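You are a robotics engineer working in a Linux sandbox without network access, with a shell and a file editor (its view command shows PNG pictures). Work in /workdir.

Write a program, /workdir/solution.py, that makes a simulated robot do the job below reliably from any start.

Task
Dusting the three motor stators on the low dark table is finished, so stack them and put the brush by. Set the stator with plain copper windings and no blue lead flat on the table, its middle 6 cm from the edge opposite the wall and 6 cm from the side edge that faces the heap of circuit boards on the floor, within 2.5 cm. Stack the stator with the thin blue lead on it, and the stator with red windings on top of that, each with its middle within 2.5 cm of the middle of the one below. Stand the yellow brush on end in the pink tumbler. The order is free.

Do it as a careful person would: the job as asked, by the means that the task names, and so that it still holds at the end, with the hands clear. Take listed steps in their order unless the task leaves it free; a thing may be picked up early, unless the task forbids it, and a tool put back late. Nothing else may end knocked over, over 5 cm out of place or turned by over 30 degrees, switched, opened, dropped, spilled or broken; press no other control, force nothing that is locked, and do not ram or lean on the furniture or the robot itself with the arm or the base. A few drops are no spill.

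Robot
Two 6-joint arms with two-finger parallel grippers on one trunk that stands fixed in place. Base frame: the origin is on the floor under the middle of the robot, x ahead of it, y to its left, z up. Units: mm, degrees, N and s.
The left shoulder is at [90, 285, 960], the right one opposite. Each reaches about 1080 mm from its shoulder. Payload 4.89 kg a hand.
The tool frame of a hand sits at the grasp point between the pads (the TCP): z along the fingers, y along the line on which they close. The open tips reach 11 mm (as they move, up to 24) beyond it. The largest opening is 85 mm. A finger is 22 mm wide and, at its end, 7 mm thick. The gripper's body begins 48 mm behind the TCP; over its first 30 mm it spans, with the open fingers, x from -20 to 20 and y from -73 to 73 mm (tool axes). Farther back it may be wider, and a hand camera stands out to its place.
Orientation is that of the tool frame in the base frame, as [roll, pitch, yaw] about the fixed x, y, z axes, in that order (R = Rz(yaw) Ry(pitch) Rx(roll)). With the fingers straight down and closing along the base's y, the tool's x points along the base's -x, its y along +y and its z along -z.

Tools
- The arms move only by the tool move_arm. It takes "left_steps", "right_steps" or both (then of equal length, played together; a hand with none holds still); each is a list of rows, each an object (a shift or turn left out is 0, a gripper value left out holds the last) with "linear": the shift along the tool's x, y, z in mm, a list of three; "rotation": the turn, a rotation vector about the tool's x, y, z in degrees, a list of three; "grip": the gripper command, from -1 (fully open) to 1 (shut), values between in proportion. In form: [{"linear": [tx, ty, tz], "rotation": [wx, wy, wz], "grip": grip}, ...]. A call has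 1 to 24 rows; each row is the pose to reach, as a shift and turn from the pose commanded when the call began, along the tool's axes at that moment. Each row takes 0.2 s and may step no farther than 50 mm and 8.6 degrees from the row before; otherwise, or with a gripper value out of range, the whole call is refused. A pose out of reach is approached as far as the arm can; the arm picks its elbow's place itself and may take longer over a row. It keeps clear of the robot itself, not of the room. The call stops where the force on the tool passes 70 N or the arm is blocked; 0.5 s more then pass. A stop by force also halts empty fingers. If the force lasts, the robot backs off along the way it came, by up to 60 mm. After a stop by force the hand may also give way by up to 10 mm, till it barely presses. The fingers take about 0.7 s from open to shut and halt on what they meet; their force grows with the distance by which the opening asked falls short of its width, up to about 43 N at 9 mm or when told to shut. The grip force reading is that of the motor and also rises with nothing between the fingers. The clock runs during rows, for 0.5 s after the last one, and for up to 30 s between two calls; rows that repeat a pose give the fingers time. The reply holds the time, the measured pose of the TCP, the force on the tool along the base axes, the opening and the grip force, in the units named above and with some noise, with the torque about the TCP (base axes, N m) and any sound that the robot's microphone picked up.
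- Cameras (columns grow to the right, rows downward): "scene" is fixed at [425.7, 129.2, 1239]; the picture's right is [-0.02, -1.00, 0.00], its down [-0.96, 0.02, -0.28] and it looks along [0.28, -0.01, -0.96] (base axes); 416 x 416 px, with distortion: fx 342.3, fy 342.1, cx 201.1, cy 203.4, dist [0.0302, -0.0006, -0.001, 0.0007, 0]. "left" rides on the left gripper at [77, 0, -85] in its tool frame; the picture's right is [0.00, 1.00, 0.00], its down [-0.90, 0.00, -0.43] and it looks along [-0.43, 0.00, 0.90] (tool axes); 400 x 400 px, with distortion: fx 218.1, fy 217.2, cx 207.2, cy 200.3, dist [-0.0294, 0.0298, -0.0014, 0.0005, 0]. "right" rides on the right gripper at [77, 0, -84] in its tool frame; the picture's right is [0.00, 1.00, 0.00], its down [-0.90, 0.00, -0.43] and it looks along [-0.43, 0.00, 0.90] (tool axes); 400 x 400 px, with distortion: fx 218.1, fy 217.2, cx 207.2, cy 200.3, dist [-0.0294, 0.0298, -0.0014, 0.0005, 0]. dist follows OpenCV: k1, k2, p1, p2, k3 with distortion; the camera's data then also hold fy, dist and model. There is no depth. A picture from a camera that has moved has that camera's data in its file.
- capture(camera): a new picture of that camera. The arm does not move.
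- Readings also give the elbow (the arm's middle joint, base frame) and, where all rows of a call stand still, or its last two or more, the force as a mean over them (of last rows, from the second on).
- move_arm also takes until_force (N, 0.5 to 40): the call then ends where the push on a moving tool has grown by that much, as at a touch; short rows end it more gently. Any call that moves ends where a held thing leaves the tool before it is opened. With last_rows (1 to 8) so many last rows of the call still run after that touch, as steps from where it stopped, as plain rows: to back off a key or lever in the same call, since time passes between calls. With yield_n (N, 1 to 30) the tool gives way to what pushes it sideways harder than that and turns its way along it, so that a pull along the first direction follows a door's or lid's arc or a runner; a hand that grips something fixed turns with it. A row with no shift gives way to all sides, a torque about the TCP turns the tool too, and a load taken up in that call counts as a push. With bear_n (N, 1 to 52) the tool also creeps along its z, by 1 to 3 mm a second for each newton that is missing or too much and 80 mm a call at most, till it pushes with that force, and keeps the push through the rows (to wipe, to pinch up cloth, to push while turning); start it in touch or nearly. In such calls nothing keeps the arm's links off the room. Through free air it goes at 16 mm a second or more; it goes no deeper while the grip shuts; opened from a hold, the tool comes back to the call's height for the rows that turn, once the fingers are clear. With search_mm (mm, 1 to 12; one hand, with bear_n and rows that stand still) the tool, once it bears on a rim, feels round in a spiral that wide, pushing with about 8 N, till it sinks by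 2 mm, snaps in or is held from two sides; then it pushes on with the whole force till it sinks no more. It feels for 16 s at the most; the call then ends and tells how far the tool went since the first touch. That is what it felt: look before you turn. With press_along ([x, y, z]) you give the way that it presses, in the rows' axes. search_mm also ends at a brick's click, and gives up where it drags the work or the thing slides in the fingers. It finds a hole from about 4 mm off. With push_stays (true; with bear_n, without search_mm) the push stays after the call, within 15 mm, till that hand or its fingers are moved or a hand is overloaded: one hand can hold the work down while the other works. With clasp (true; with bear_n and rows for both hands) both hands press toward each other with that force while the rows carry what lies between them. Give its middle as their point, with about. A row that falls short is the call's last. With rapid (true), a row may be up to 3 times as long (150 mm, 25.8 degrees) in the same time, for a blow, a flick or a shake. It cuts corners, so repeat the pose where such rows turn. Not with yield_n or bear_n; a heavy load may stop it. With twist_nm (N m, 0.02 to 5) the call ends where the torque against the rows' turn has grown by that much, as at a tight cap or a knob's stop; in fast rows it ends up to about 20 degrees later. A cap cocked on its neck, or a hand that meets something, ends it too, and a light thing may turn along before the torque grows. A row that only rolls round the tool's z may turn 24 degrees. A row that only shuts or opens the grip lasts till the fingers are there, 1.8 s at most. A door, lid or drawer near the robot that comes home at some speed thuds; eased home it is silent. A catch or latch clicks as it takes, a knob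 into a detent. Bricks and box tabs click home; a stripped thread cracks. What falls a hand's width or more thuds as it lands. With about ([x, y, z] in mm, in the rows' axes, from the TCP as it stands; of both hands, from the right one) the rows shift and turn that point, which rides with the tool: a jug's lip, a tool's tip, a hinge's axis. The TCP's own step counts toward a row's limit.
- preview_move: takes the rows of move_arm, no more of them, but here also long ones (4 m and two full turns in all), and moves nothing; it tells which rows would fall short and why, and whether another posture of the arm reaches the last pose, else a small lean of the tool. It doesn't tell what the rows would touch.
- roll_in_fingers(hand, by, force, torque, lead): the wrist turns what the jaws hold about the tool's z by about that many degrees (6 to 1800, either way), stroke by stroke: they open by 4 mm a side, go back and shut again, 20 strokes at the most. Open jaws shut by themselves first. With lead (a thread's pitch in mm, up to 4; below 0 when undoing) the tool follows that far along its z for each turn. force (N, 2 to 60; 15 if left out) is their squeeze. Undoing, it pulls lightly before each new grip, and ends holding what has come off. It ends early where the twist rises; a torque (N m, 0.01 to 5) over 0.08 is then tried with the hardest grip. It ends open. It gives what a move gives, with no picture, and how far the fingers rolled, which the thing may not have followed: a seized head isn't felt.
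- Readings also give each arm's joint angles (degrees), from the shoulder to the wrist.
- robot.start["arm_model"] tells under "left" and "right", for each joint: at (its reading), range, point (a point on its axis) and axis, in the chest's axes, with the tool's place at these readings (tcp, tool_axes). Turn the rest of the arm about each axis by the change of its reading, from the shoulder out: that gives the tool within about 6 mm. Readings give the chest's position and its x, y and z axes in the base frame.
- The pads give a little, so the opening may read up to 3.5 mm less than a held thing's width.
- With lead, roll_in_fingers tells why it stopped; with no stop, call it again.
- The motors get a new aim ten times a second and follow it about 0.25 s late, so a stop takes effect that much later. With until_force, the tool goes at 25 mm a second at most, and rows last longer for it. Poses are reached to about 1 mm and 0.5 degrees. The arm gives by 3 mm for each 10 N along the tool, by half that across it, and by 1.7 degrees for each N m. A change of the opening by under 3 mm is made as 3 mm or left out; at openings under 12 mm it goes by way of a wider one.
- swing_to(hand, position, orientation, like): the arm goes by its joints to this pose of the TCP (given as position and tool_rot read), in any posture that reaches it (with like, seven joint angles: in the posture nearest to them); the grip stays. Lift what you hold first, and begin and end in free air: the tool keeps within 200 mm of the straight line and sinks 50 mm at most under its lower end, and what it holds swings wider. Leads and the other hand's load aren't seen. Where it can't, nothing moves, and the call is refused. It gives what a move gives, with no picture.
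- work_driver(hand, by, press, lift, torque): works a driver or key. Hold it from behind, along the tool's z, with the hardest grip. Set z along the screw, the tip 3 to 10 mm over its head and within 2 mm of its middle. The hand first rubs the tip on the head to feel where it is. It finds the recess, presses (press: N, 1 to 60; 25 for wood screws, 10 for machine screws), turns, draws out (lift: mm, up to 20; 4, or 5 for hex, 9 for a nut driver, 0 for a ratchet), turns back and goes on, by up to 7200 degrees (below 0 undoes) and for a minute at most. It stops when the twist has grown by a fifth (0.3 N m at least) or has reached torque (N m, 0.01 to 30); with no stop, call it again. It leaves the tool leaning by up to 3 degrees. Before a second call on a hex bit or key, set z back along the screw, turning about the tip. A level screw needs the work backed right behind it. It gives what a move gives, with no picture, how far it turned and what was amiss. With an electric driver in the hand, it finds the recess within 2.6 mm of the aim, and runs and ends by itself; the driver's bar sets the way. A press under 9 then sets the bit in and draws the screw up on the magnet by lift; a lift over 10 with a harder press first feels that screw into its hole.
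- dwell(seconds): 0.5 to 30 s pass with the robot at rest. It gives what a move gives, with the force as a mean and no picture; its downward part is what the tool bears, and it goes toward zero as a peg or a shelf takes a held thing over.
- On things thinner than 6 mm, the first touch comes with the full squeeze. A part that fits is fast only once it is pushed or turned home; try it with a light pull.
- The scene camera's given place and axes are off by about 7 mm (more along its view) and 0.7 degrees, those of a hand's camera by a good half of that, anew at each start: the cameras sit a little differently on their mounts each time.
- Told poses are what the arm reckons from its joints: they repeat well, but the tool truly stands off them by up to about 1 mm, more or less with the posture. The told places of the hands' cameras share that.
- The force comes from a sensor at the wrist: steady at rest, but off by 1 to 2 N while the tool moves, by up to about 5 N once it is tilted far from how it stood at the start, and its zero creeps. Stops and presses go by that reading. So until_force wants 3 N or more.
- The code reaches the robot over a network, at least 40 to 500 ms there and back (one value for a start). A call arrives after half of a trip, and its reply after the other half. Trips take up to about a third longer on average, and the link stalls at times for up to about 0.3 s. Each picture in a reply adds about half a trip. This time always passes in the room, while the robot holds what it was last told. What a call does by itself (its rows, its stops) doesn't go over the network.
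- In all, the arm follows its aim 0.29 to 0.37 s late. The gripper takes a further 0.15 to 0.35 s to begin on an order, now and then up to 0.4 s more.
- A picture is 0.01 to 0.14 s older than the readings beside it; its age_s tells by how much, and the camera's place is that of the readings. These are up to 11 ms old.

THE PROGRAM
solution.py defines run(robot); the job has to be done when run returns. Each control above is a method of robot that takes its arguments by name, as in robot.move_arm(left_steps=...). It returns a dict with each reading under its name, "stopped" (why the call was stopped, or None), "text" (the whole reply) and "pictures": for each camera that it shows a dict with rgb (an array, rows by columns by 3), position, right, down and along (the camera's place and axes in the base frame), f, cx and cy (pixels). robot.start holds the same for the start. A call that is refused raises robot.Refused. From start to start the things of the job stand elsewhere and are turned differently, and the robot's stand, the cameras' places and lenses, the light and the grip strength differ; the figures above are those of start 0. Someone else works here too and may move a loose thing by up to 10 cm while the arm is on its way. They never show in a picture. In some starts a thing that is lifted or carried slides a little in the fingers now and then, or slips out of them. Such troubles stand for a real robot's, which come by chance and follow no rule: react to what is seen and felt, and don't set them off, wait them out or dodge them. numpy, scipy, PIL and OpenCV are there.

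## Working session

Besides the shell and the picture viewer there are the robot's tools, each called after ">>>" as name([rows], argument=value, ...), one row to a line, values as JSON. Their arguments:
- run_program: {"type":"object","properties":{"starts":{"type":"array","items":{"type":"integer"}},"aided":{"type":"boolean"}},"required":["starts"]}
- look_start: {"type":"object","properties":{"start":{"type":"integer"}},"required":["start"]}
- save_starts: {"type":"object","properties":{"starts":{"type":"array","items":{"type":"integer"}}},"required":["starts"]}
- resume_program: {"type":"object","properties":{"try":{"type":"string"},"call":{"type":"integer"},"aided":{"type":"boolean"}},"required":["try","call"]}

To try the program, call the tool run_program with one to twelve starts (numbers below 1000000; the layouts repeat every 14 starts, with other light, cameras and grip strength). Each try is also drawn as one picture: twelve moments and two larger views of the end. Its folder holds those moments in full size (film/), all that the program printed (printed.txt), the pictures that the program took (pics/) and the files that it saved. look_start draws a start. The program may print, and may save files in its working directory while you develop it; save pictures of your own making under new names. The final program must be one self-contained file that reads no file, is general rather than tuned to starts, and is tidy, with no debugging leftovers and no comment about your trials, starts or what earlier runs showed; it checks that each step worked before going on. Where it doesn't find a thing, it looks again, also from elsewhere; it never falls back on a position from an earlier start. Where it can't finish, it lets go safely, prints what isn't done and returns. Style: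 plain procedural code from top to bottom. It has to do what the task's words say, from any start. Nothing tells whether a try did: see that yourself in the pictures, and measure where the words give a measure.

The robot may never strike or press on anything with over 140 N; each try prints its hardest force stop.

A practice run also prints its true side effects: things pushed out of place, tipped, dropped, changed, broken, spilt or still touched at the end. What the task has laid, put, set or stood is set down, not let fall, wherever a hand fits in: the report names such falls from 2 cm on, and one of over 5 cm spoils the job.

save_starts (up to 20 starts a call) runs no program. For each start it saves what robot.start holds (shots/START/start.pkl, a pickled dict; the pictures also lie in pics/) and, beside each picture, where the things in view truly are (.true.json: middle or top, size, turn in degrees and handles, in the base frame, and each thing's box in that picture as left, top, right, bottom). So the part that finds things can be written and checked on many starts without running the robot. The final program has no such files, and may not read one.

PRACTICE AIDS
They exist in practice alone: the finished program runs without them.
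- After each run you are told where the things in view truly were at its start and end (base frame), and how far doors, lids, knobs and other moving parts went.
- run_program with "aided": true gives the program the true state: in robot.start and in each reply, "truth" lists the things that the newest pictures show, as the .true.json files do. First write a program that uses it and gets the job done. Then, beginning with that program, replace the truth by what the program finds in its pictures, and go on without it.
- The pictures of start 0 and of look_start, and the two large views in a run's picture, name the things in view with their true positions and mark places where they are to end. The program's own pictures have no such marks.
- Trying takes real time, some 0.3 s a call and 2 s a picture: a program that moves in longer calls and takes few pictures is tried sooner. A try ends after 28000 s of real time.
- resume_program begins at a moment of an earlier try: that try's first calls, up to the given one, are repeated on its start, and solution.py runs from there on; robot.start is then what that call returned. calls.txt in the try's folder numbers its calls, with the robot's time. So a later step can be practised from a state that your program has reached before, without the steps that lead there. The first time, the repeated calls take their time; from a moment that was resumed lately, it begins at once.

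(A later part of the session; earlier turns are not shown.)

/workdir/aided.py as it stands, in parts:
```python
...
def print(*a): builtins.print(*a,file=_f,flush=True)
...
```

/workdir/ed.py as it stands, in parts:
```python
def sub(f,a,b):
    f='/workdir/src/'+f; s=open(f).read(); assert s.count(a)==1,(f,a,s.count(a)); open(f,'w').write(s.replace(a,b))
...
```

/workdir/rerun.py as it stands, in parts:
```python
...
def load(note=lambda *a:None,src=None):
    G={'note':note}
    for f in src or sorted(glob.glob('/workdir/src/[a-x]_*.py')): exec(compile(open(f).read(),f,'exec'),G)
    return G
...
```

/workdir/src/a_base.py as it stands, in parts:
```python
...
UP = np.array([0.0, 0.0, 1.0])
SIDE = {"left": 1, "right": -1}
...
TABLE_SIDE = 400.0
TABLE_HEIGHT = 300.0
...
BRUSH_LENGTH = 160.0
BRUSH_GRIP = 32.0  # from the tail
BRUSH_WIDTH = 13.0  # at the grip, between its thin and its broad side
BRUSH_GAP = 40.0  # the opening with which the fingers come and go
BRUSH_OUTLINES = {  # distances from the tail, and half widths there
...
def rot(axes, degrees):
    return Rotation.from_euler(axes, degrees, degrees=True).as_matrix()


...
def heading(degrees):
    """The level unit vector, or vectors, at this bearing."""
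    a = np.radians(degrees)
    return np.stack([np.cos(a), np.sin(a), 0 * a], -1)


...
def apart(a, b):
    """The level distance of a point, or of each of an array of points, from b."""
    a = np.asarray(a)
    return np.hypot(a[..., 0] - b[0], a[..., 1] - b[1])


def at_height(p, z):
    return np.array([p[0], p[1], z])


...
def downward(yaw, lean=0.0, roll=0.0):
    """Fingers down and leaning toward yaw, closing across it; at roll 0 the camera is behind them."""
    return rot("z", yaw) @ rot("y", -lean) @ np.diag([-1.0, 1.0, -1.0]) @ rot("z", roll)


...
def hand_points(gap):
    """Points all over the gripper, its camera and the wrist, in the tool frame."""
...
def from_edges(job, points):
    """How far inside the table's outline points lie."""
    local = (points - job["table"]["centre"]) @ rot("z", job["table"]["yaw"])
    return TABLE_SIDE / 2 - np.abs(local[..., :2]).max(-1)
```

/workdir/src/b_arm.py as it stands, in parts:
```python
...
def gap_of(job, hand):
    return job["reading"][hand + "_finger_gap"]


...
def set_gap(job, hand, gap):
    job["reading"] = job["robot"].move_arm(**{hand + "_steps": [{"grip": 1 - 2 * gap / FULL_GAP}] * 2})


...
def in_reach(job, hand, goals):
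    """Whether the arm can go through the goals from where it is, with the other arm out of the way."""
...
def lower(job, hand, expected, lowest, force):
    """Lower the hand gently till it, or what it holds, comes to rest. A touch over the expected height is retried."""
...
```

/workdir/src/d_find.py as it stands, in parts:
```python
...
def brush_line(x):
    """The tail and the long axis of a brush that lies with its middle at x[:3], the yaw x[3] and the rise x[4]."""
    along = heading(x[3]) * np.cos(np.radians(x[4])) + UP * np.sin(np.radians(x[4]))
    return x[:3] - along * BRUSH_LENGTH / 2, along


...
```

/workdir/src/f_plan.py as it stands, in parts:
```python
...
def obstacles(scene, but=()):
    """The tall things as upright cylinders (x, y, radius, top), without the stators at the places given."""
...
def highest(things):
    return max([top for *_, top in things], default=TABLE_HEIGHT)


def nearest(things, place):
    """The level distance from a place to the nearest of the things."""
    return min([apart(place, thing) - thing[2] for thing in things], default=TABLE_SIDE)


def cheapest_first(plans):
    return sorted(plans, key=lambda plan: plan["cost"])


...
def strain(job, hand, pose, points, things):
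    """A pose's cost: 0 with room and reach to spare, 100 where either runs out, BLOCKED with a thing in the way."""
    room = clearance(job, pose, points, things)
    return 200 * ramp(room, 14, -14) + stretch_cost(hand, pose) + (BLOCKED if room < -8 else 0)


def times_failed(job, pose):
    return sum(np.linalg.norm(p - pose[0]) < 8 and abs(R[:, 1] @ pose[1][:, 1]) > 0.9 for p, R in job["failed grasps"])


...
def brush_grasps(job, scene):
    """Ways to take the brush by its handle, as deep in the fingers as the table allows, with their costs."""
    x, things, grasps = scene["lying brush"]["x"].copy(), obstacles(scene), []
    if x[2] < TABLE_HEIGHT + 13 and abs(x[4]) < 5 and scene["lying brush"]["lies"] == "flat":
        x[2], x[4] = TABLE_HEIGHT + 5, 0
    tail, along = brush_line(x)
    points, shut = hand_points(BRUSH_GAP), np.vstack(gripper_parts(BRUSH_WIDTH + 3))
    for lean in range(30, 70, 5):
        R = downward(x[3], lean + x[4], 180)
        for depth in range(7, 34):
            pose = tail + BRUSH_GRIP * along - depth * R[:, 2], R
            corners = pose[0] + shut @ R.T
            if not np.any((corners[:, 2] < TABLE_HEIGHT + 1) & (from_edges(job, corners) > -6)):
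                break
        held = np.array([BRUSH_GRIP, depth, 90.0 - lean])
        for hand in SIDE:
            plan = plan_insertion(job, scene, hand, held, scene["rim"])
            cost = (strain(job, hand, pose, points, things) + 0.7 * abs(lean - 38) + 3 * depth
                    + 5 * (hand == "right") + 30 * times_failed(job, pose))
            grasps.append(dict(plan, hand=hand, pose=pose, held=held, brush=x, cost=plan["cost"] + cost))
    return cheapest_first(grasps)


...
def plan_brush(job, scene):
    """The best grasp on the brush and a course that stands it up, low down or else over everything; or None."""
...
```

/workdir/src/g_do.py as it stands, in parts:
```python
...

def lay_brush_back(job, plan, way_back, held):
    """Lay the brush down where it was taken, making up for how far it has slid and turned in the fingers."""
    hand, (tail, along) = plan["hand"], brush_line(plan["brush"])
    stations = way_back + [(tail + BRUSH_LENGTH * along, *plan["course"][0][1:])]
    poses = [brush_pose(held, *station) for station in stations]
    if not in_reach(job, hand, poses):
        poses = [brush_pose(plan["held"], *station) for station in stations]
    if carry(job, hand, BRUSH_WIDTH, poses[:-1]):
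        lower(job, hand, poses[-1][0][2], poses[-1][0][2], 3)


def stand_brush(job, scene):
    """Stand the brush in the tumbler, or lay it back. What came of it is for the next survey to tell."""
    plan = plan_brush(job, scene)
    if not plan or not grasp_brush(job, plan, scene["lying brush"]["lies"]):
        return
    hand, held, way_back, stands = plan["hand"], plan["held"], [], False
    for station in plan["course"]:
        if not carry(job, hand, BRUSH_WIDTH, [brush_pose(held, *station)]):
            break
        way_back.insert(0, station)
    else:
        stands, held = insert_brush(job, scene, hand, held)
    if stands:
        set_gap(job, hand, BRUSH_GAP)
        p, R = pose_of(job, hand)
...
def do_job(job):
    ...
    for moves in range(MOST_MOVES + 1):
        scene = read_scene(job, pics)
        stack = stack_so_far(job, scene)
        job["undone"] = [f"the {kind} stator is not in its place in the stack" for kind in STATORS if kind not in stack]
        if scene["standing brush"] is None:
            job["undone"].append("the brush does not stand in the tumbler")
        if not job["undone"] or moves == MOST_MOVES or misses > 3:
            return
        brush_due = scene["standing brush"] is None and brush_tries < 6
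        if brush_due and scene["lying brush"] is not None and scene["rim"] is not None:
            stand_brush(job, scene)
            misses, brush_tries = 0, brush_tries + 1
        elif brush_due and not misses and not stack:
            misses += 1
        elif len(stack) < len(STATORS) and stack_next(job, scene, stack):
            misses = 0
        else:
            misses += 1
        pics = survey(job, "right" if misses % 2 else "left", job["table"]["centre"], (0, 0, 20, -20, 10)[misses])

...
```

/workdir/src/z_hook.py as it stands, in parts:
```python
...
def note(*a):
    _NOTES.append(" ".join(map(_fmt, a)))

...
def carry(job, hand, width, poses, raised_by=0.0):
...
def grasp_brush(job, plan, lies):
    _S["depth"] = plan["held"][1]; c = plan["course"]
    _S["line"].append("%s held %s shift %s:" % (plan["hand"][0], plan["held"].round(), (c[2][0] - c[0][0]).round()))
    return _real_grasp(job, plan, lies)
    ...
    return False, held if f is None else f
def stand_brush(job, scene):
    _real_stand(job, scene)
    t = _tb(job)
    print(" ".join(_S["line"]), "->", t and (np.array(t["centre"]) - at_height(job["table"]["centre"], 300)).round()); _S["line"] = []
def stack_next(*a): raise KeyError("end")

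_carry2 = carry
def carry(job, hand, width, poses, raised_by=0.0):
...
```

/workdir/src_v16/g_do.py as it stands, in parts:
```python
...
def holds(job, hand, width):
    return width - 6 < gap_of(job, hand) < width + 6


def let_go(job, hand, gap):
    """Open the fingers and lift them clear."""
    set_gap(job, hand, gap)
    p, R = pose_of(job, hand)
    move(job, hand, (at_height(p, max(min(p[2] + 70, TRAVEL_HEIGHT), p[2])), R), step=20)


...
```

```bash
cd /workdir && rm -rf src_v30 && cp -r src src_v30 && cat ed.py && cat > e1.py <<'E'
from ed import *
sub('a_base.py','''BRUSH_GRIP = 32.0  # from the tail
''','''BRUSH_GRIP = 32.0  # from the tail
BRUSH_WAIST = 62.0  # from the tail
''')
sub('f_plan.py','''    """Ways to take the brush by its handle, as deep in the fingers as the table allows, with their costs."""''',
'''    """Ways to take the brush by its handle where the table lets that come well into the fingers, with their costs."""''')
sub('f_plan.py','''        for depth in range(7, 34):
            pose = tail + BRUSH_GRIP * along - depth * R[:, 2], R
            corners = pose[0] + shut @ R.T
            if not np.any((corners[:, 2] < TABLE_HEIGHT + 1) & (from_edges(job, corners) > -6)):
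                break
''','''        for depth in range(7, 21):
            pose = tail + BRUSH_GRIP * along - depth * R[:, 2], R
            corners = pose[0] + shut @ R.T
            if not np.any((corners[:, 2] < TABLE_HEIGHT + 1) & (from_edges(job, corners) > -6)):
                break
        else:
            continue
''')
s=open('src/f_plan.py').read()
s+='''

def plan_shift_to_edge(job, scene):
    """A grasp from above on the brush's waist, and a way that lays its handle out over the near edge; or None."""
    x, things, yaw = scene["lying brush"]["x"], obstacles(scene), job["table"]["yaw"]
    spots = [job["table"]["centre"] + rot("z", yaw) @ (20 - TABLE_SIDE / 2, aside, 5) for aside in range(-60, 61, 10)]
    spot = min(spots, key=lambda spot: np.sum(apart(scene["clutter"], spot + 45 * heading(yaw)) < 45)
               + 5 * max(90 - nearest(things, spot), 0))
    points, top, plans = hand_points(BRUSH_GAP), highest(things) + 45, []
    for hand, roll in itertools.product(SIDE, (0, 180)):
        poses = []
        for lie in (x, np.append(spot, (yaw, 0))):
            (tail, along), R = brush_line(lie), downward(lie[3], lie[4], roll)
            poses.append((tail + BRUSH_WAIST * along - 20.5 * R[:, 2], R))
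        way = [(at_height(p, top), R) for p, R in poses] + [(poses[1][0] + 15 * UP, poses[1][1])]
        cost = max(strain(job, hand, pose, points, things) for pose in poses + way) + 30 * times_failed(job, poses[0])
        plans.append({"cost": cost, "hand": hand, "brush": x, "pose": poses[0], "way": way, "down": poses[1]})
    for plan in cheapest_first(plans):
        if plan["cost"] < 130 and in_reach(job, plan["hand"], [plan["pose"], *plan["way"], plan["down"]]):
            note("shift plan", plan["hand"], plan["cost"], spot - job["table"]["centre"])
            return plan
    return None
'''
open('src/f_plan.py','w').write(s)
sub('g_do.py','''def stand_brush(job, scene):
    """Stand the brush in the tumbler, or lay it back. What came of it is for the next survey to tell."""
    plan = plan_brush(job, scene)
    if not plan or not grasp_brush(job, plan, scene["lying brush"]["lies"]):
        return
''','''def stand_brush(job, scene, plan):
    """Stand the brush in the tumbler, or lay it back."""
    if not grasp_brush(job, plan, scene["lying brush"]["lies"]):
        return
''')
sub('g_do.py','''        lay_brush_back(job, plan, way_back, held)
    let_go(job, hand, BRUSH_GAP)
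''','''        lay_brush_back(job, plan, way_back, held)
    let_go(job, hand, BRUSH_GAP)


def shift_to_edge(job, scene, plan):
    """Lay the brush where its handle can be gripped well."""
    if not grasp_brush(job, plan, scene["lying brush"]["lies"]):
        return
    hand, height = plan["hand"], plan["down"][0][2]
    if carry(job, hand, BRUSH_WIDTH, plan["way"]) or holds(job, hand, BRUSH_WIDTH):
        lower(job, hand, height, height - 1, 3)
    let_go(job, hand, BRUSH_GAP)


def brush_next(job, scene):
    """Make the next move with the brush, for the next survey to judge. False if there is none to make."""
    if scene["lying brush"] is None or scene["rim"] is None:
        return False
    for find_plan, carry_out in ((plan_brush, stand_brush), (plan_shift_to_edge, shift_to_edge)):
        plan = find_plan(job, scene)
        if plan:
            carry_out(job, scene, plan)
            return True
    return False
''')
sub('g_do.py','''        if brush_due and scene["lying brush"] is not None and scene["rim"] is not None:
            stand_brush(job, scene)
''','''        if brush_due and brush_next(job, scene):
''')
sub('g_do.py','brush_tries < 6','brush_tries < 8')
E
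python3 e1.py && python3 -c "import rerun; rerun.load()" && cat tplan.py && cat src/z_hook.py | tail -22
```

```text
def sub(f,a,b):
    f='/workdir/src/'+f; s=open(f).read(); assert s.count(a)==1,(f,a,s.count(a)); open(f,'w').write(s.replace(a,b))
def func(f,name,new):
    "replace a top-level function; returns the old text"
    import re
    f='/workdir/src/'+f; s=open(f).read(); i=s.index('def '+name+'(')
    m=re.search(r'\n\n\n(?=\S)',s[i:]); j=i+m.start()+1 if m else len(s)
    old=s[i:j]
    s=s[:i]+new.strip('\n')+'\n'+s[j:] if new.strip() else s[:i].rstrip('\n')+'\n'+s[j:]
    open(f,'w').write(s); return old
import pickle,numpy as np,rerun,time
G=rerun.load(lambda *a:None); D=pickle.load(open('scenes.pkl','rb'))
G['in_reach']=lambda *a:True
np.set_printoptions(precision=0,suppress=True)
for k,(job,scene) in D.items():
    t=time.time(); plan=G['plan_brush'](job,scene); t=time.time()-t
    c=plan['course']; h=plan['hand']
    poses=[G['brush_pose'](plan['held'],*s) for s in c]
    print(k,job['table']['centre'][:2],h,plan['held'],round(plan['cost']),c[2][0]-c[0][0],'az %d..%d'%(c[0][1],c[-2][1]),
      'slack',[int(G['slack'](h,p)) for p in poses],'room',int(min(G['clearance'](job,p,G['hand_points'](13),G['obstacles'](scene)) for p in poses)),'%.1fs'%t)
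    if _S["n"] >= N_CYCLES: return _real_insert(job, scene, hand, held)
    plan = plan_insertion(job, scene, hand, held, scene["rim"])
    carry(job, hand, BRUSH_WIDTH, [plan["looks"][0]])
    f = fit_held_brush(capture(job, hand), held, gap_of(job, hand))
    _S["line"].append("fit %s /" % (f if f is None else f.round()))
    return False, held if f is None else f
def stand_brush(job, scene):
    _real_stand(job, scene)
    t = _tb(job)
    print(" ".join(_S["line"]), "->", t and (np.array(t["centre"]) - at_height(job["table"]["centre"], 300)).round()); _S["line"] = []
def stack_next(*a): raise KeyError("end")

_carry2 = carry
def carry(job, hand, width, poses, raised_by=0.0):
    ok = _carry2(job, hand, width, poses, raised_by)
    _S["k"] = _S.get("k", -1) + 1
    c = job["table"]["centre"]; t = job["robot"].start["truth"]
    key = [round(x["centre"][0] + x["centre"][1]) for x in t if x["name"] == "copper stator"][0]
    if ok and _S["k"] == {648:2, 638:3, 549:4, 650:6, 550:9, 764:3, 597:5, 557:1}[key]:
        set_gap(job, hand, 30); _S["line"].append("DROP%d" % _S["k"]); set_gap(job, hand, 0)
        return holds(job, hand, width)
    return ok
```

```bash
cd /workdir && cat > e2.py <<'E'
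from ed import *
sub('f_plan.py','''    spots = [job["table"]["centre"] + rot("z", yaw) @''','''    if from_edges(job, brush_line(x)[0]) < -45 and heading(x[3]) @ heading(yaw) > 0.85:
        return None
    spots = [job["table"]["centre"] + rot("z", yaw) @''')
E
python3 e2.py
cat > src/hook_drop2.txt <<'E'

_S = {"k": -1, "line": []}
_carry0, _next0, _grasp0 = carry, brush_next, grasp_brush
def _tb(job):
    t = [t for t in job["reading"].get("truth", []) or [] if t["name"] == "yellow brush"]
    return t[0] if t else None
def carry(job, hand, width, poses, raised_by=0.0):
    ok = _carry0(job, hand, width, poses, raised_by)
    if width != BRUSH_WIDTH: return ok
    _S["k"] += 1
    if not ok: _S["line"].append("!%s!" % (job["reading"]["stopped"] or "gap")[:60])
    key = [round(x["centre"][0] + x["centre"][1]) for x in job["robot"].start["truth"] if x["name"] == "copper stator"][0]
    if ok and _S["k"] == @K@.get(key, @D@):
        set_gap(job, hand, 30); _S["line"].append("DROP%d" % _S["k"]); set_gap(job, hand, 0)
        return holds(job, hand, width)
    return ok
def grasp_brush(job, plan, lies):
    ok = _grasp0(job, plan, lies)
    _S["line"].append("%s %s %s cost %d gap %.1f %s:" % (plan["hand"][0], plan["held"].round() if "held" in plan else "shift", lies, plan["cost"], gap_of(job, plan["hand"]), ok))
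    return ok
def brush_next(job, scene):
    ok = _next0(job, scene)
    t = _tb(job); x = scene["lying brush"] and (scene["lying brush"]["x"] - np.append(job["table"]["centre"], (0, 0))).round()
    print(x, ok, " ".join(_S["line"]), "->", t and (np.array(t["centre"]) - job["table"]["centre"]).round()); _S["line"] = []
    return ok
_stack0 = stack_next
def stack_next(job, scene, stack):
    if scene["standing brush"] is not None and not stack: raise KeyError("end")
    print("stack move")
    return _stack0(job, scene, stack)
E
(cat src/hook_plain.txt; sed -e 's/@K@/{648:6, 638:3, 549:4, 650:6, 550:9, 764:3, 597:5}/' -e 's/@D@/7/' src/hook_drop2.txt) > src/z_hook.py && sh build.sh && python3 -c "import solution"
```

```text
(no output)
```

>>> run_program(starts=[1,2,3,4,5,6,7,9], aided=true)

```text
start 1: the program ran to its end; ended at 978 s after 480 calls; force stops 0; side effects: none; picture: runs/031_start1/film.png
truly, at the start (base frame, mm): copper stator middle [632.0, 16.0, 326.0], turned 124.0 degrees; low table middle [732.0, 140.0, 150.0], turned -90.0 degrees; stator with a blue lead middle [737.0, 1.0, 324.0], turned -98.0 degrees; red stator middle [725.0, 221.0, 319.0], turned -128.0 degrees; yellow brush middle [544.0, 133.0, 305.0], turned 12.0 degrees; pink tumbler middle [868.0, -30.0, 349.0], turned -10.0 degrees; plastic lever middle [668.0, 288.0, 303.0], turned 7.0 degrees; small red screwdriver middle [724.0, 308.0, 306.0], turned 8.0 degrees; brown screwdriver middle [716.0, 161.0, 313.0], turned -32.0 degrees; yellow screwdriver middle [788.0, 228.0, 309.0], turned -45.0 degrees; white capacitor middle [608.0, 182.0, 303.0], turned -82.0 degrees; small dark blue capacitor middle [648.0, 177.0, 305.0], turned -20.0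 degrees; pale blue box capacitor middle [633.0, 181.0, 302.0], turned -38.0 degrees; small dark blue capacitor middle [625.0, 173.0, 303.0], turned -15.0 degrees; small black capacitor middle [627.0, 165.0, 303.0], turned 7.0 degrees; ceramic resistor middle [657.0, 168.0, 302.0], turned 2.0 degrees
truly, at the end (base frame, mm): copper stator middle [592.0, -3.0, 326.0], turned 119.0 degrees; low table middle [732.0, 140.0, 150.0], turned -90.0 degrees; stator with a blue lead middle [603.0, 8.0, 373.0], turned 41.0 degrees; red stator middle [591.0, 0.0, 413.0], turned -129.0 degrees; yellow brush middle [884.0, -34.0, 381.0], turned -177.0 degrees; pink tumbler middle [867.0, -30.0, 349.0], turned -10.0 degrees; plastic lever middle [668.0, 288.0, 303.0], turned 7.0 degrees; small red screwdriver middle [724.0, 308.0, 306.0], turned 8.0 degrees
[-188.   -8.    4.   12.    1.] True l [32.  7. 50.] flat cost 35 gap 16.3 True: DROP6 -> [ -31. -152.    5.]
[ -32. -152.    5.   96.    0.] False  -> [ -31. -152.    5.]
[ -30. -150.    8.   97.   -1.] False  -> [ -31. -152.    5.]
stack move
[ -32. -152.    7.   96.   -1.] False  -> [ -31. -152.    5.]
[ -31. -151.    8.   97.   -0.] False  -> [ -31. -152.    5.]
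stack move
[ -32. -152.    6.   96.   -1.] False  -> [ -31. -152.    5.]
stack move
[ -32. -152.    6.   96.   -1.] False  -> [ -31. -152.    5.]
stack move
[ -32. -152.    6.   96.    0.] False  -> [ -31. -152.    5.]
stack move
[ -31. -153.    5.   94.   -0.] True r [32. 20. 60.] flat cost 68 gap 16.7 True: !stopped in row 3 (right hand): the held thing left the tool;! -> [  -7. -152.    6.]
[  -8. -153.    5.  102.   -1.] True l shift flat cost 0 gap 14.8 True: -> [-181.  -11.    5.]
[-183.  -11.    5.    0.   -1.] True r [32.  7. 60.] flat cost 38 gap 16.3 True: -> [ 154. -175.   81.]
stack move
stack move
stack move
stack move

start 2: the program ran to its end; ended at 255 s after 123 calls; force stops 0; side effects: none; picture: runs/031_start2/film.png
truly, at the start (base frame, mm): copper stator middle [645.0, -7.0, 326.0], turned -56.0 degrees; low table middle [732.0, 140.0, 150.0], turned -90.0 degrees; stator with a blue lead middle [737.0, 1.0, 324.0], turned -98.0 degrees; red stator middle [725.0, 221.0, 319.0], turned -128.0 degrees; yellow brush middle [544.0, 133.0, 305.0], turned 12.0 degrees; pink tumbler middle [870.0, -20.0, 349.0], turned -90.0 degrees; brown screwdriver middle [716.0, 161.0, 313.0], turned -32.0 degrees; plastic lever middle [668.0, 288.0, 303.0], turned 7.0 degrees; small dark blue capacitor middle [648.0, 177.0, 305.0], turned -20.0 degrees; pale blue box capacitor middle [633.0, 181.0, 302.0], turned -38.0 degrees; white capacitor middle [608.0, 182.0, 303.0], turned -82.0 degrees; small dark blue capacitor middle [625.0, 173.0, 303.0], turned -15.0 degrees; small red screwdriver middle [724.0, 308.0, 306.0], turned 8.0 degrees; yellow screwdriver middle [788.0, 228.0, 309.0], turned -45.0 degrees; ceramic resistor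 middle [657.0, 168.0, 302.0], turned 2.0 degrees; beige plastic scrap middle [678.0, 156.0, 304.0], turned -70.0 degrees
truly, at the end (base frame, mm): copper stator middle [645.0, -7.0, 326.0], turned -56.0 degrees; low table middle [732.0, 140.0, 150.0], turned -90.0 degrees; stator with a blue lead middle [737.0, 1.0, 324.0], turned -98.0 degrees; red stator middle [725.0, 221.0, 319.0], turned -128.0 degrees; yellow brush middle [885.0, -29.0, 381.0], turned 138.0 degrees; pink tumbler middle [869.0, -20.0, 349.0], turned -90.0 degrees; plastic lever middle [668.0, 288.0, 303.0], turned 7.0 degrees; small red screwdriver middle [724.0, 308.0, 306.0], turned 8.0 degrees
[-189.  -10.    6.   12.    1.] True l [32.  7. 50.] flat cost 30 gap 16.4 True: DROP3 -> [-109.  -40.    5.]
[-110.  -39.    7.   12.    0.] True l shift flat cost 0 gap 14.4 True: -> [-179.   16.    6.]
[-182.   17.    8.    2.    3.] True l [32.  7. 55.] flat cost 62 gap 16.4 True: -> [ 155. -172.   81.]
Not done: the copper stator is not in its place in the stack
Not done: the blue stator is not in its place in the stack
Not done: the red stator is not in its place in the stack
Not done: the job was broken off (KeyError('end'))

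start 3: the program ran to its end; ended at 285 s after 126 calls; force stops 0; side effects: none; picture: runs/031_start3/film.png
truly, at the start (base frame, mm): copper stator middle [619.0, -70.0, 326.0], turned 93.0 degrees; low table middle [732.0, 90.0, 150.0], turned -90.0 degrees; stator with a blue lead middle [760.0, -66.0, 324.0], turned -2.0 degrees; red stator middle [725.0, 171.0, 319.0], turned -128.0 degrees; yellow brush middle [544.0, 83.0, 305.0], turned 12.0 degrees; pink tumbler middle [870.0, -70.0, 349.0], turned -90.0 degrees; small red screwdriver middle [724.0, 258.0, 306.0], turned 8.0 degrees; adapter cord middle [928.0, -116.0, 391.0]; plastic lever middle [668.0, 238.0, 303.0], turned 7.0 degrees; yellow screwdriver middle [788.0, 178.0, 309.0], turned -45.0 degrees; brown screwdriver middle [716.0, 111.0, 313.0], turned -32.0 degrees; remote control middle [814.0, 190.0, 311.0], turned -49.0 degrees; small dark blue capacitor middle [648.0, 127.0, 305.0], turned -20.0 degrees; pale blue box capacitor middle [633.0, 131.0, 302.0], turned -38.0 degrees
truly, at the end (base frame, mm): copper stator middle [619.0, -70.0, 326.0], turned 93.0 degrees; low table middle [732.0, 90.0, 150.0], turned -90.0 degrees; stator with a blue lead middle [760.0, -66.0, 324.0], turned -2.0 degrees; red stator middle [725.0, 171.0, 319.0], turned -128.0 degrees; yellow brush middle [886.0, -64.0, 381.0], turned -172.0 degrees; pink tumbler middle [869.0, -70.0, 349.0], turned -90.0 degrees
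[-188.   -9.    6.   12.    0.] True r [32.  7. 55.] flat cost 25 gap 16.5 True: DROP4 -> [-136.  -43.    5.]
[-135.  -41.    6.    2.    0.] True l shift flat cost 0 gap 14.4 True: -> [-182.   17.    6.]
[-182.   19.    7.    1.    3.] True r [32.  7. 60.] flat cost 34 gap 15.9 True: -> [ 154. -157.   81.]
Not done: the copper stator is not in its place in the stack
Not done: the blue stator is not in its place in the stack
Not done: the red stator is not in its place in the stack
Not done: the job was broken off (KeyError('end'))

start 4: the program ran to its end; ended at 534 s after 253 calls; force stops 0; side effects: none; picture: runs/031_start4/film.png
truly, at the start (base frame, mm): copper stator middle [633.0, 17.0, 326.0], turned 105.0 degrees; low table middle [732.0, 140.0, 150.0], turned -90.0 degrees; stator with a blue lead middle [737.0, 1.0, 324.0], turned -98.0 degrees; red stator middle [725.0, 221.0, 319.0], turned -128.0 degrees; yellow brush middle [544.0, 133.0, 305.0], turned 12.0 degrees; pink tumbler middle [870.0, -20.0, 349.0], turned -90.0 degrees; brown screwdriver middle [716.0, 161.0, 313.0], turned -32.0 degrees; plastic lever middle [668.0, 288.0, 303.0], turned 7.0 degrees; white capacitor middle [608.0, 182.0, 303.0], turned -82.0 degrees; pale blue box capacitor middle [633.0, 181.0, 302.0], turned -38.0 degrees; small red screwdriver middle [724.0, 308.0, 306.0], turned 8.0 degrees; ceramic resistor middle [657.0, 168.0, 302.0], turned 2.0 degrees; yellow screwdriver middle [788.0, 228.0, 309.0], turned -45.0 degrees; beige plastic scrap middle [678.0, 156.0, 304.0], turned -70.0 degrees; remote control middle [814.0, 240.0, 311.0], turned -49.0 degrees; white plastic scrap middle [562.0, 41.0, 301.0], turned -80.0 degrees
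truly, at the end (base frame, mm): copper stator middle [594.0, -3.0, 326.0], turned 105.0 degrees; low table middle [732.0, 140.0, 150.0], turned -90.0 degrees; stator with a blue lead middle [604.0, -9.0, 373.0], turned -37.0 degrees; red stator middle [591.0, 2.0, 413.0], turned -128.0 degrees; yellow brush middle [885.0, -14.0, 380.0], turned -148.0 degrees; pink tumbler middle [870.0, -20.0, 349.0], turned -90.0 degrees; plastic lever middle [668.0, 288.0, 303.0], turned 7.0 degrees; small red screwdriver middle [724.0, 308.0, 306.0], turned 8.0 degrees
[-188.   -7.    5.   12.    0.] True l [32.  7. 50.] flat cost 33 gap 16.3 True: DROP6 -> [ -38. -116.    5.]
[ -38. -116.    6.   89.    0.] False  -> [ -38. -116.    5.]
[ -36. -115.    7.   89.   -1.] False  -> [ -38. -116.    5.]
stack move
[ -38. -116.    6.   89.   -0.] False  -> [ -38. -116.    5.]
stack move
[ -38. -116.    6.   89.   -0.] True l shift flat cost 87 gap 14.4 True: -> [-181.  -10.    5.]
[-180.  -10.    5.   -0.   -1.] True r [32.  7. 60.] flat cost 46 gap 16.3 True: -> [ 153. -154.   80.]
stack move

start 5: the program ran to its end; ended at 564 s after 239 calls; force stops 0; side effects: none; picture: runs/031_start5/film.png
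truly, at the start (base frame, mm): copper stator middle [567.0, -17.0, 326.0], turned 151.0 degrees; low table middle [682.0, 140.0, 150.0], turned -90.0 degrees; stator with a blue lead middle [687.0, 1.0, 324.0], turned -98.0 degrees; red stator middle [675.0, 221.0, 319.0], turned -128.0 degrees; yellow brush middle [494.0, 133.0, 305.0], turned 12.0 degrees; pink tumbler middle [820.0, -20.0, 349.0], turned -90.0 degrees; plastic lever middle [618.0, 288.0, 303.0], turned 7.0 degrees; brown screwdriver middle [666.0, 161.0, 313.0], turned -32.0 degrees; small red screwdriver middle [674.0, 308.0, 306.0], turned 8.0 degrees; yellow screwdriver middle [738.0, 228.0, 309.0], turned -45.0 degrees; small dark blue capacitor middle [598.0, 177.0, 305.0], turned -20.0 degrees; white capacitor middle [558.0, 182.0, 303.0], turned -82.0 degrees; pale blue box capacitor middle [583.0, 181.0, 302.0], turned -38.0 degrees; small dark blue capacitor middle [575.0, 173.0, 303.0], turned -15.0 degrees; small black capacitor middle [577.0, 165.0, 303.0], turned 7.0 degrees; ceramic resistor middle [607.0, 168.0, 302.0], turned 2.0 degrees
truly, at the end (base frame, mm): copper stator middle [545.0, -3.0, 326.0], turned 152.0 degrees; low table middle [682.0, 140.0, 150.0], turned -90.0 degrees; stator with a blue lead middle [533.0, -12.0, 373.0], turned -128.0 degrees; red stator middle [541.0, -1.0, 413.0], turned -128.0 degrees; yellow brush middle [607.0, -1.0, 305.0], turned 79.0 degrees; pink tumbler middle [820.0, -20.0, 349.0], turned -90.0 degrees; plastic lever middle [618.0, 288.0, 303.0], turned 7.0 degrees; small red screwdriver middle [674.0, 308.0, 306.0], turned 8.0 degrees; yellow screwdriver middle [738.0, 228.0, 309.0], turned -45.0 degrees; brown screwdriver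 middle [666.0, 161.0, 313.0], turned -32.0 degrees
[-189.   -9.    5.   12.    0.] True l [32.  7. 55.] flat cost 20 gap 16.4 True: DROP9 -> [-30. -42.  80.]
None False  -> [-30. -42.  80.]
None False  -> [-30. -42.  80.]
stack move
None False  -> [-30. -42.  80.]
stack move
None False  -> [-30. -42.  80.]
stack move
[ -75. -142.    7.   79.   -0.] False  -> [ -75. -141.    5.]
[ -73. -142.    7.   80.   -0.] False  -> [ -75. -141.    5.]
[ -75. -142.    7.   79.   -1.] False  -> [ -75. -141.    5.]
[ -74. -142.    7.   79.    0.] False  -> [ -75. -141.    5.]
Not done: the brush does not stand in the tumbler

start 6: the program ran to its end; ended at 247 s after 127 calls; force stops 0; side effects: none; picture: runs/031_start6/film.png
truly, at the start (base frame, mm): copper stator middle [621.0, -24.0, 326.0], turned -171.0 degrees; low table middle [732.0, 140.0, 150.0], turned -90.0 degrees; stator with a blue lead middle [737.0, 1.0, 324.0], turned -98.0 degrees; red stator middle [725.0, 221.0, 319.0], turned -128.0 degrees; yellow brush middle [544.0, 133.0, 305.0], turned 12.0 degrees; pink tumbler middle [889.0, -20.0, 349.0], turned 69.0 degrees; small red screwdriver middle [724.0, 308.0, 306.0], turned 8.0 degrees; yellow screwdriver middle [788.0, 228.0, 309.0], turned -45.0 degrees; plastic lever middle [668.0, 288.0, 303.0], turned 7.0 degrees; remote control middle [814.0, 240.0, 311.0], turned -49.0 degrees; brown screwdriver middle [716.0, 161.0, 313.0], turned -32.0 degrees; adapter cord middle [928.0, -66.0, 391.0]; small dark blue capacitor middle [648.0, 177.0, 305.0], turned -20.0 degrees; small black capacitor middle [605.0, 197.0, 303.0], turned -80.0 degrees; pale blue box capacitor middle [633.0, 181.0, 302.0], turned -38.0 degrees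; white plastic scrap middle [562.0, 41.0, 301.0], turned -80.0 degrees
truly, at the end (base frame, mm): copper stator middle [621.0, -24.0, 326.0], turned -171.0 degrees; low table middle [732.0, 140.0, 150.0], turned -90.0 degrees; stator with a blue lead middle [737.0, 1.0, 324.0], turned -98.0 degrees; red stator middle [725.0, 221.0, 319.0], turned -128.0 degrees; yellow brush middle [906.0, -25.0, 381.0], turned 148.0 degrees; pink tumbler middle [889.0, -20.0, 349.0], turned 69.0 degrees; plastic lever middle [668.0, 288.0, 303.0], turned 7.0 degrees; small red screwdriver middle [724.0, 308.0, 306.0], turned 8.0 degrees
[-188.   -8.    5.   12.    1.] True l [32.  7. 45.] flat cost 145 gap 16.0 True: DROP5 -> [-146.  -76.    5.]
[-144.  -75.    6.   -1.    0.] True l shift flat cost 25 gap 14.4 True: -> [-182.  -11.    5.]
[-181.  -10.    6.   -0.    0.] True l [32.  7. 50.] flat cost 193 gap 16.4 True: -> [ 173. -167.   81.]
Not done: the copper stator is not in its place in the stack
Not done: the blue stator is not in its place in the stack
Not done: the red stator is not in its place in the stack
Not done: the job was broken off (KeyError('end'))

start 7: the program ran to its end; ended at 742 s after 362 calls; force stops 0; side effects: none; picture: runs/031_start7/film.png
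truly, at the start (base frame, mm): copper stator middle [570.0, 29.0, 326.0], turned -171.0 degrees; low table middle [682.0, 140.0, 150.0], turned -90.0 degrees; stator with a blue lead middle [687.0, 1.0, 324.0], turned -98.0 degrees; red stator middle [675.0, 221.0, 319.0], turned -128.0 degrees; yellow brush middle [494.0, 133.0, 305.0], turned 12.0 degrees; pink tumbler middle [776.0, -26.0, 349.0], turned -163.0 degrees; adapter cord middle [878.0, -66.0, 391.0]; yellow screwdriver middle [738.0, 228.0, 309.0], turned -45.0 degrees; small red screwdriver middle [674.0, 308.0, 306.0], turned 8.0 degrees; remote control middle [764.0, 240.0, 311.0], turned -49.0 degrees; plastic lever middle [618.0, 288.0, 303.0], turned 7.0 degrees; brown screwdriver middle [666.0, 161.0, 313.0], turned -32.0 degrees; pump cover middle [783.0, 143.0, 311.0], turned -75.0 degrees; small dark blue capacitor middle [598.0, 177.0, 305.0], turned -20.0 degrees; beige plastic scrap middle [628.0, 156.0, 304.0], turned -70.0 degrees; ceramic resistor middle [607.0, 168.0, 302.0], turned 2.0 degrees
truly, at the end (base frame, mm): copper stator middle [544.0, -2.0, 326.0], turned -172.0 degrees; low table middle [682.0, 140.0, 150.0], turned -90.0 degrees; stator with a blue lead middle [535.0, -13.0, 373.0], turned -128.0 degrees; red stator middle [546.0, -5.0, 413.0], turned -128.0 degrees; yellow brush middle [704.0, 82.0, 305.0], turned 136.0 degrees; pink tumbler middle [776.0, -26.0, 349.0], turned -163.0 degrees; plastic lever middle [618.0, 288.0, 303.0], turned 7.0 degrees; small red screwdriver middle [674.0, 308.0, 306.0], turned 8.0 degrees; yellow screwdriver middle [739.0, 229.0, 309.0], turned -42.0 degrees; brown screwdriver middle [663.0, 156.0, 313.0], turned -36.0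 degrees
[-189.   -8.    6.   12.    0.] True l [32.  7. 55.] flat cost 18 gap 16.3 True: DROP7 -> [ 20. -51.   5.]
[ 22. -52.   8. 130.  -3.] False  -> [ 20. -51.   5.]
[ 21. -50.   9. 130.  -2.] False  -> [ 20. -51.   5.]
stack move
[ 22. -52.   8. 130.  -3.] False  -> [ 20. -51.   5.]
stack move
[ 21. -51.   9. 130.  -4.] True l shift flat cost 0 gap 40.0 False: -> [ 21. -53.   5.]
[ 22. -52.  10. 145.  -4.] True l shift flat cost 30 gap 40.0 False: -> [ 22. -52.   5.]
[ 23. -52.  10. 143.  -4.] True l shift flat cost 60 gap 40.0 False: -> [ 22. -53.   5.]
[ 23. -53.  10. 142.  -4.] True l shift flat cost 90 gap 40.0 False: -> [ 23. -53.   5.]
[ 24. -53.  10. 139.  -4.] True l shift flat cost 120 gap 40.0 False: -> [ 19. -58.   5.]
[ 20. -59.  10. 136.  -4.] True l shift flat cost 90 gap 40.0 False: -> [ 21. -57.   5.]
[ 22. -57.  10. 137.  -4.] False  -> [ 21. -57.   5.]
stack move
[ 22. -57.  10. 138.  -3.] False  -> [ 21. -57.   5.]
[ 21. -56.   9. 138.  -2.] False  -> [ 21. -57.   5.]
[ 21. -57.  10. 137.  -5.] False  -> [ 21. -57.   5.]
[ 20. -55.  10. 137.  -3.] False  -> [ 21. -57.   5.]
Not done: the brush does not stand in the tumbler

start 9: the program ran to its end; ended at 308 s after 143 calls; force stops 0; side effects: none; picture: runs/031_start9/film.png
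truly, at the start (base frame, mm): copper stator middle [538.0, 19.0, 326.0], turned -78.0 degrees; low table middle [682.0, 190.0, 150.0], turned -90.0 degrees; stator with a blue lead middle [687.0, 51.0, 324.0], turned -98.0 degrees; red stator middle [675.0, 271.0, 319.0], turned -128.0 degrees; yellow brush middle [494.0, 183.0, 305.0], turned 12.0 degrees; pink tumbler middle [820.0, 30.0, 349.0], turned -90.0 degrees; adapter cord middle [878.0, -16.0, 391.0]; brown screwdriver middle [666.0, 211.0, 313.0], turned -32.0 degrees; plastic lever middle [618.0, 338.0, 303.0], turned 7.0 degrees; white capacitor middle [558.0, 232.0, 303.0], turned -82.0 degrees; pale blue box capacitor middle [583.0, 231.0, 302.0], turned -38.0 degrees; small red screwdriver middle [674.0, 358.0, 306.0], turned 8.0 degrees; ceramic resistor middle [607.0, 218.0, 302.0], turned 2.0 degrees; yellow screwdriver middle [738.0, 278.0, 309.0], turned -45.0 degrees; beige plastic scrap middle [628.0, 206.0, 304.0], turned -70.0 degrees; remote control middle [764.0, 290.0, 311.0], turned -49.0 degrees
truly, at the end (base frame, mm): copper stator middle [538.0, 19.0, 326.0], turned -78.0 degrees; low table middle [682.0, 190.0, 150.0], turned -90.0 degrees; stator with a blue lead middle [687.0, 51.0, 324.0], turned -98.0 degrees; red stator middle [675.0, 271.0, 319.0], turned -128.0 degrees; yellow brush middle [839.0, 27.0, 382.0], turned 164.0 degrees; pink tumbler middle [820.0, 30.0, 349.0], turned -90.0 degrees; plastic lever middle [618.0, 338.0, 303.0], turned 7.0 degrees; small red screwdriver middle [674.0, 358.0, 306.0], turned 8.0 degrees; brown screwdriver middle [666.0, 211.0, 313.0], turned -32.0 degrees; yellow screwdriver middle [738.0, 278.0, 309.0], turned -45.0 degrees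; white capacitor middle [558.0, 232.0, 303.0], turned -82.0 degrees; pale blue box capacitor middle [583.0, 231.0, 302.0], turned -38.0 degrees; ceramic resistor middle [607.0, 218.0, 302.0], turned 2.0 degrees
[-189.   -7.    5.   12.    0.] True l [32.  7. 60.] flat cost 23 gap 16.5 True: DROP7 -> [ 57. -82.  11.]
[ 59. -81.  15. 154.  -8.] True l shift flat cost 104 gap 10.6 True: !stopped in row 3 (left hand): the held thing left the tool; ! -> [ 57. -82.  11.]
[ 59. -81.  14. 158.  -7.] True l shift flat cost 95 gap 13.9 True: -> [-179.  -41.    5.]
[-178.  -40.    5.    0.    0.] True l [32.  7. 60.] flat cost 23 gap 16.5 True: -> [ 155. -164.   82.]
Not done: the copper stator is not in its place in the stack
Not done: the blue stator is not in its place in the stack
Not done: the red stator is not in its place in the stack
Not done: the job was broken off (KeyError('end'))
```

```bash
cd /workdir && grep -v '^scene' runs/031_start1/notes.txt | cut -c1-150; grep '^scene' runs/031_start1/notes.txt | sed -e 's/.*((/((/' | cut -c1-190
```

```text
brush plan left 35.9 [32.0 7.0 50.0] -34.2 8 [71.0 -46.4 0.0]
brush hover [5.5 0.4 -0.1] 0.85
inspect copper [630.4 18.5 344.3] 0.81 300.0 34 0.24
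plan left 0.00 [630.4 18.5 332.0] [180.0 0.0 -146.0] 84 [591.0 0.0 377.0] 345.0 34.0
hover [-0.6 -0.3 0.0]
around [-1.7 -1.1 0.0] 0.67
down None [630.3 18.5 375.9] stopped in row 3 (left hand): the held thing left the tool; 
inspect copper [633.6 22.4 344.0] 0.81 300.0 28 0.21
plan left 0.00 [633.6 22.4 332.0] [-180.0 0.0 -152.0] 84 [591.0 0.0 377.0] 345.0 28.0
hover [-0.1 -1.2 0.0]
around [-1.8 -0.9 0.0] 0.62
slide [2.0 0.0 -12.0] [-0.0 -0.0 -0.0] 0.59
slide [2.0 0.0 -12.0] [-0.0 -0.0 -0.0] 0.63
down [591.0 0.0 332.0] [591.0 0.2 333.5] stopped in row 13 (left hand): the force on the tool changed
inspect blue [739.0 14.9 336.5] 0.71 300.0 82 0.23
plan left 138.0 [739.0 14.9 332.0] [180.0 0.0 172.0] 78 [659.0 51.6 377.0] 345.0 37.0
hover [0.7 -1.1 0.0]
inspect blue [737.9 16.7 337.6] 0.72 300.0 84 0.27
plan left 160.8 [729.0 17.6 332.0] [180.0 0.0 174.0] 78 [650.3 48.4 377.0] 345.0 39.0
hover [-0.0 -1.4 0.0]
inspect blue [738.6 19.2 337.7] 0.71 300.0 84 0.26
plan left 73.6 [747.6 18.2 332.0] [180.0 0.0 174.0] 70 [664.0 59.2 377.0] 345.0 39.0
hover [0.3 -1.1 0.0]
around [3.0 -0.3 -0.0] 0.48
slide [6.0 0.0 -5.0] [-0.0 -0.0 -0.0] 0.50
down None [664.2 58.7 377.8] stopped in row 7 (left hand): the held thing left the tool; 
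brush plan right 68.6 [32.0 20.0 60.0] 15.8 8 [42.6 33.3 0.0]
brush hover [1.8 2.7 0.1] 0.85
shift plan left 0.00 [-179.9 -11.3 5.0]
brush hover [-1.4 5.7 -0.4] 0.85
brush plan right 38.6 [32.0 7.0 60.0] 30.8 14 [-0.1 15.0 0.0]
brush hover [5.7 0.3 0.8] 0.85
held [33.2 6.6 58.0] 0.12
look [2.0 2.0 0.0] 0.60 30.8 14 7.04
in [880.3 -27.0 431.8] [881.5 -28.1 433.1] 425.3 stopped in row 10 (right hand): the force on the tool change
hidden 1.00 0.00
inspect blue [661.8 84.1 336.1] 0.71 300.0 60 0.34
plan left 30.4 [661.8 84.1 332.0] [180.0 -12.0 150.0] 78 [651.4 60.9 377.0] 345.0 45.0
hover [0.6 0.1 0.0]
around [-0.0 0.0 0.0] 0.64
slide [1.0 0.0 -4.9] [-0.0 -0.0 -0.0] 0.63
down None [651.8 61.3 377.7] stopped in row 11 (left hand): the held thing left the tool;
inspect blue [652.2 55.4 335.1] 0.66 300.0 26 0.19
plan left 3.88 [652.2 55.4 332.0] [-180.0 0.0 -154.0] 78 [654.0 55.1 377.0] 345.0 41.0
hover [-0.3 1.2 0.0]
around [0.9 0.4 -0.0] 0.62
slide [-1.0 0.0 -5.0] [-0.0 -0.0 -0.0] 0.61
slide [-1.0 0.0 -5.0] [-0.0 -0.0 -0.0] 0.64
below [1.3 0.5 0.0]
down [590.4 -0.8 380.0] [590.7 -1.2 381.7] stopped in row 14 (left hand): the force on the tool changed
inspect red [724.6 221.2 333.1] 0.85 300.0 52 0.51
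plan left 3.82 [724.6 221.2 332.0] [-180.0 0.0 -128.0] 78 [642.9 67.0 377.0] 345.0 52.0
hover [-0.7 -0.3 0.0]
around [-1.2 -1.6 0.0] 0.76
slide [2.0 0.0 -2.0] [-0.0 -0.0 -0.0] 0.78
down None [656.4 94.3 376.6] stopped in row 6 (left hand): the held thing left the tool; 
inspect red [678.9 142.0 330.4] 0.87 300.0 66 0.35
plan left 28.6 [678.9 142.0 332.0] [-180.0 0.0 -114.0] 78 [643.8 65.9 377.0] 345.0 51.0
hover [-0.6 -0.0 0.0]
around [-0.8 -1.8 0.0] 0.74
slide [2.0 0.0 -2.0] [-0.0 -0.0 -0.0] 0.76
slide [2.0 0.0 -2.0] [-0.0 -0.0 -0.0] 0.77
below [1.7 0.8 0.0]
down [591.3 -0.1 425.0] [592.0 -0.1 427.7] stopped in row 15 (left hand): the force on the tool changed
((red [725.0 221.9 331.6] 28.5 0.80 0.20 0.00) (copper [629.9 17.6 341.9] 30.8 0.78 0.04 0.07) (blue [739.3 14.9 336.7] 27.1 0.68 0.03 0.43)) [858.8 -14.1 436.0]
((red [725.2 221.8 331.7] 28.5 0.81 0.20 0.00) (copper [629.5 17.5 341.1] 30.8 0.78 0.04 0.07) (blue [738.9 14.4 336.3] 27.4 0.66 0.02 0.40)) [822.6 -31.0 436.0]
((red [726.0 222.6 332.3] 29.1 0.79 0.20 0.00) (copper [632.0 18.2 342.9] 30.9 0.76 0.04 0.00) (blue [741.3 16.4 337.8] 27.2 0.67 0.03 0.55)) [913.4 -14.6 436.0]
((red [725.1 222.0 332.4] 28.5 0.80 0.20 0.00) (copper [632.3 20.4 340.3] 30.8 0.78 0.04 0.07) (blue [738.8 14.5 336.4] 27.3 0.67 0.02 0.44)) [822.6 -26.2 436.0]
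((red [726.2 222.8 332.3] 29.1 0.79 0.20 0.00) (copper [635.3 22.1 343.2] 30.8 0.76 0.04 0.00) (blue [741.5 16.5 337.7] 27.1 0.66 0.03 0.53)) [870.0 6.2 436.0]
((red [725.1 221.7 332.6] 28.3 0.81 0.20 0.00) (copper [590.4 -0.2 342.6] 30.7 0.77 0.05 0.00) (blue [738.6 14.7 337.1] 27.4 0.66 0.02 0.43)) [824.6 -26.2 436.0]
((red [725.2 222.1 331.2] 28.5 0.80 0.20 0.00) (copper [590.5 -0.1 342.5] 30.6 0.77 0.04 0.00) (blue [737.9 16.0 336.3] 27.3 0.66 0.02 0.51)) [882.5 12.4 436.0]
((red [725.0 221.6 331.7] 28.4 0.80 0.20 0.00) (copper [590.1 -0.6 341.9] 30.6 0.77 0.05 0.00) (blue [738.7 18.3 336.7] 27.3 0.67 0.02 0.53)) [838.9 -26.2 436.0]
((red [725.0 222.0 332.3] 28.4 0.80 0.20 0.00) (copper [590.0 -0.5 342.2] 30.6 0.77 0.04 0.00) (blue [666.8 78.1 339.7] 27.1 0.71 0.03 0.25)) [824.9 -31.0 436.0]
((red [725.0 222.1 331.3] 28.5 0.80 0.20 0.00) (copper [590.1 -0.2 342.5] 30.6 0.77 0.04 0.00) (blue [669.8 74.9 339.2] 26.9 0.70 0.03 0.20)) [819.8 -31.0 436.0]
((red [725.0 221.7 332.1] 28.4 0.80 0.20 0.00) (copper [590.5 0.1 343.0] 30.6 0.77 0.05 0.00) (blue [661.4 83.4 336.2] 27.0 0.67 0.03 0.44)) [885.3 12.4 436.0]
((red [725.1 221.9 332.3] 28.5 0.81 0.20 0.00) (copper [590.6 0.1 342.8] 30.6 0.77 0.04 0.00) (blue [661.5 83.4 336.0] 27.1 0.67 0.03 0.37)) [898.3 -30.9 436.0]
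((red [725.2 221.9 331.3] 28.6 0.80 0.20 0.00) (copper [589.1 -1.3 340.4] 30.8 0.76 0.04 0.00) (blue [652.2 55.0 336.2] 27.1 0.58 0.02 0.59)) [898.3 -30.9 436.0]
((red [725.0 222.0 331.7] 28.6 0.81 0.20 0.00) (blue [589.9 -0.8 383.9] 27.0 0.63 0.02 1.60)) [898.3 -30.9 436.0]
((red [678.5 142.2 331.6] 27.8 0.80 0.19 0.80) (blue [589.6 -0.9 383.7] 27.2 0.63 0.03 1.58)) [898.3 -30.9 436.0]
((red [588.6 -0.5 423.0] 27.8 0.75 0.20 0.22)) [898.3 -30.9 436.0]
```

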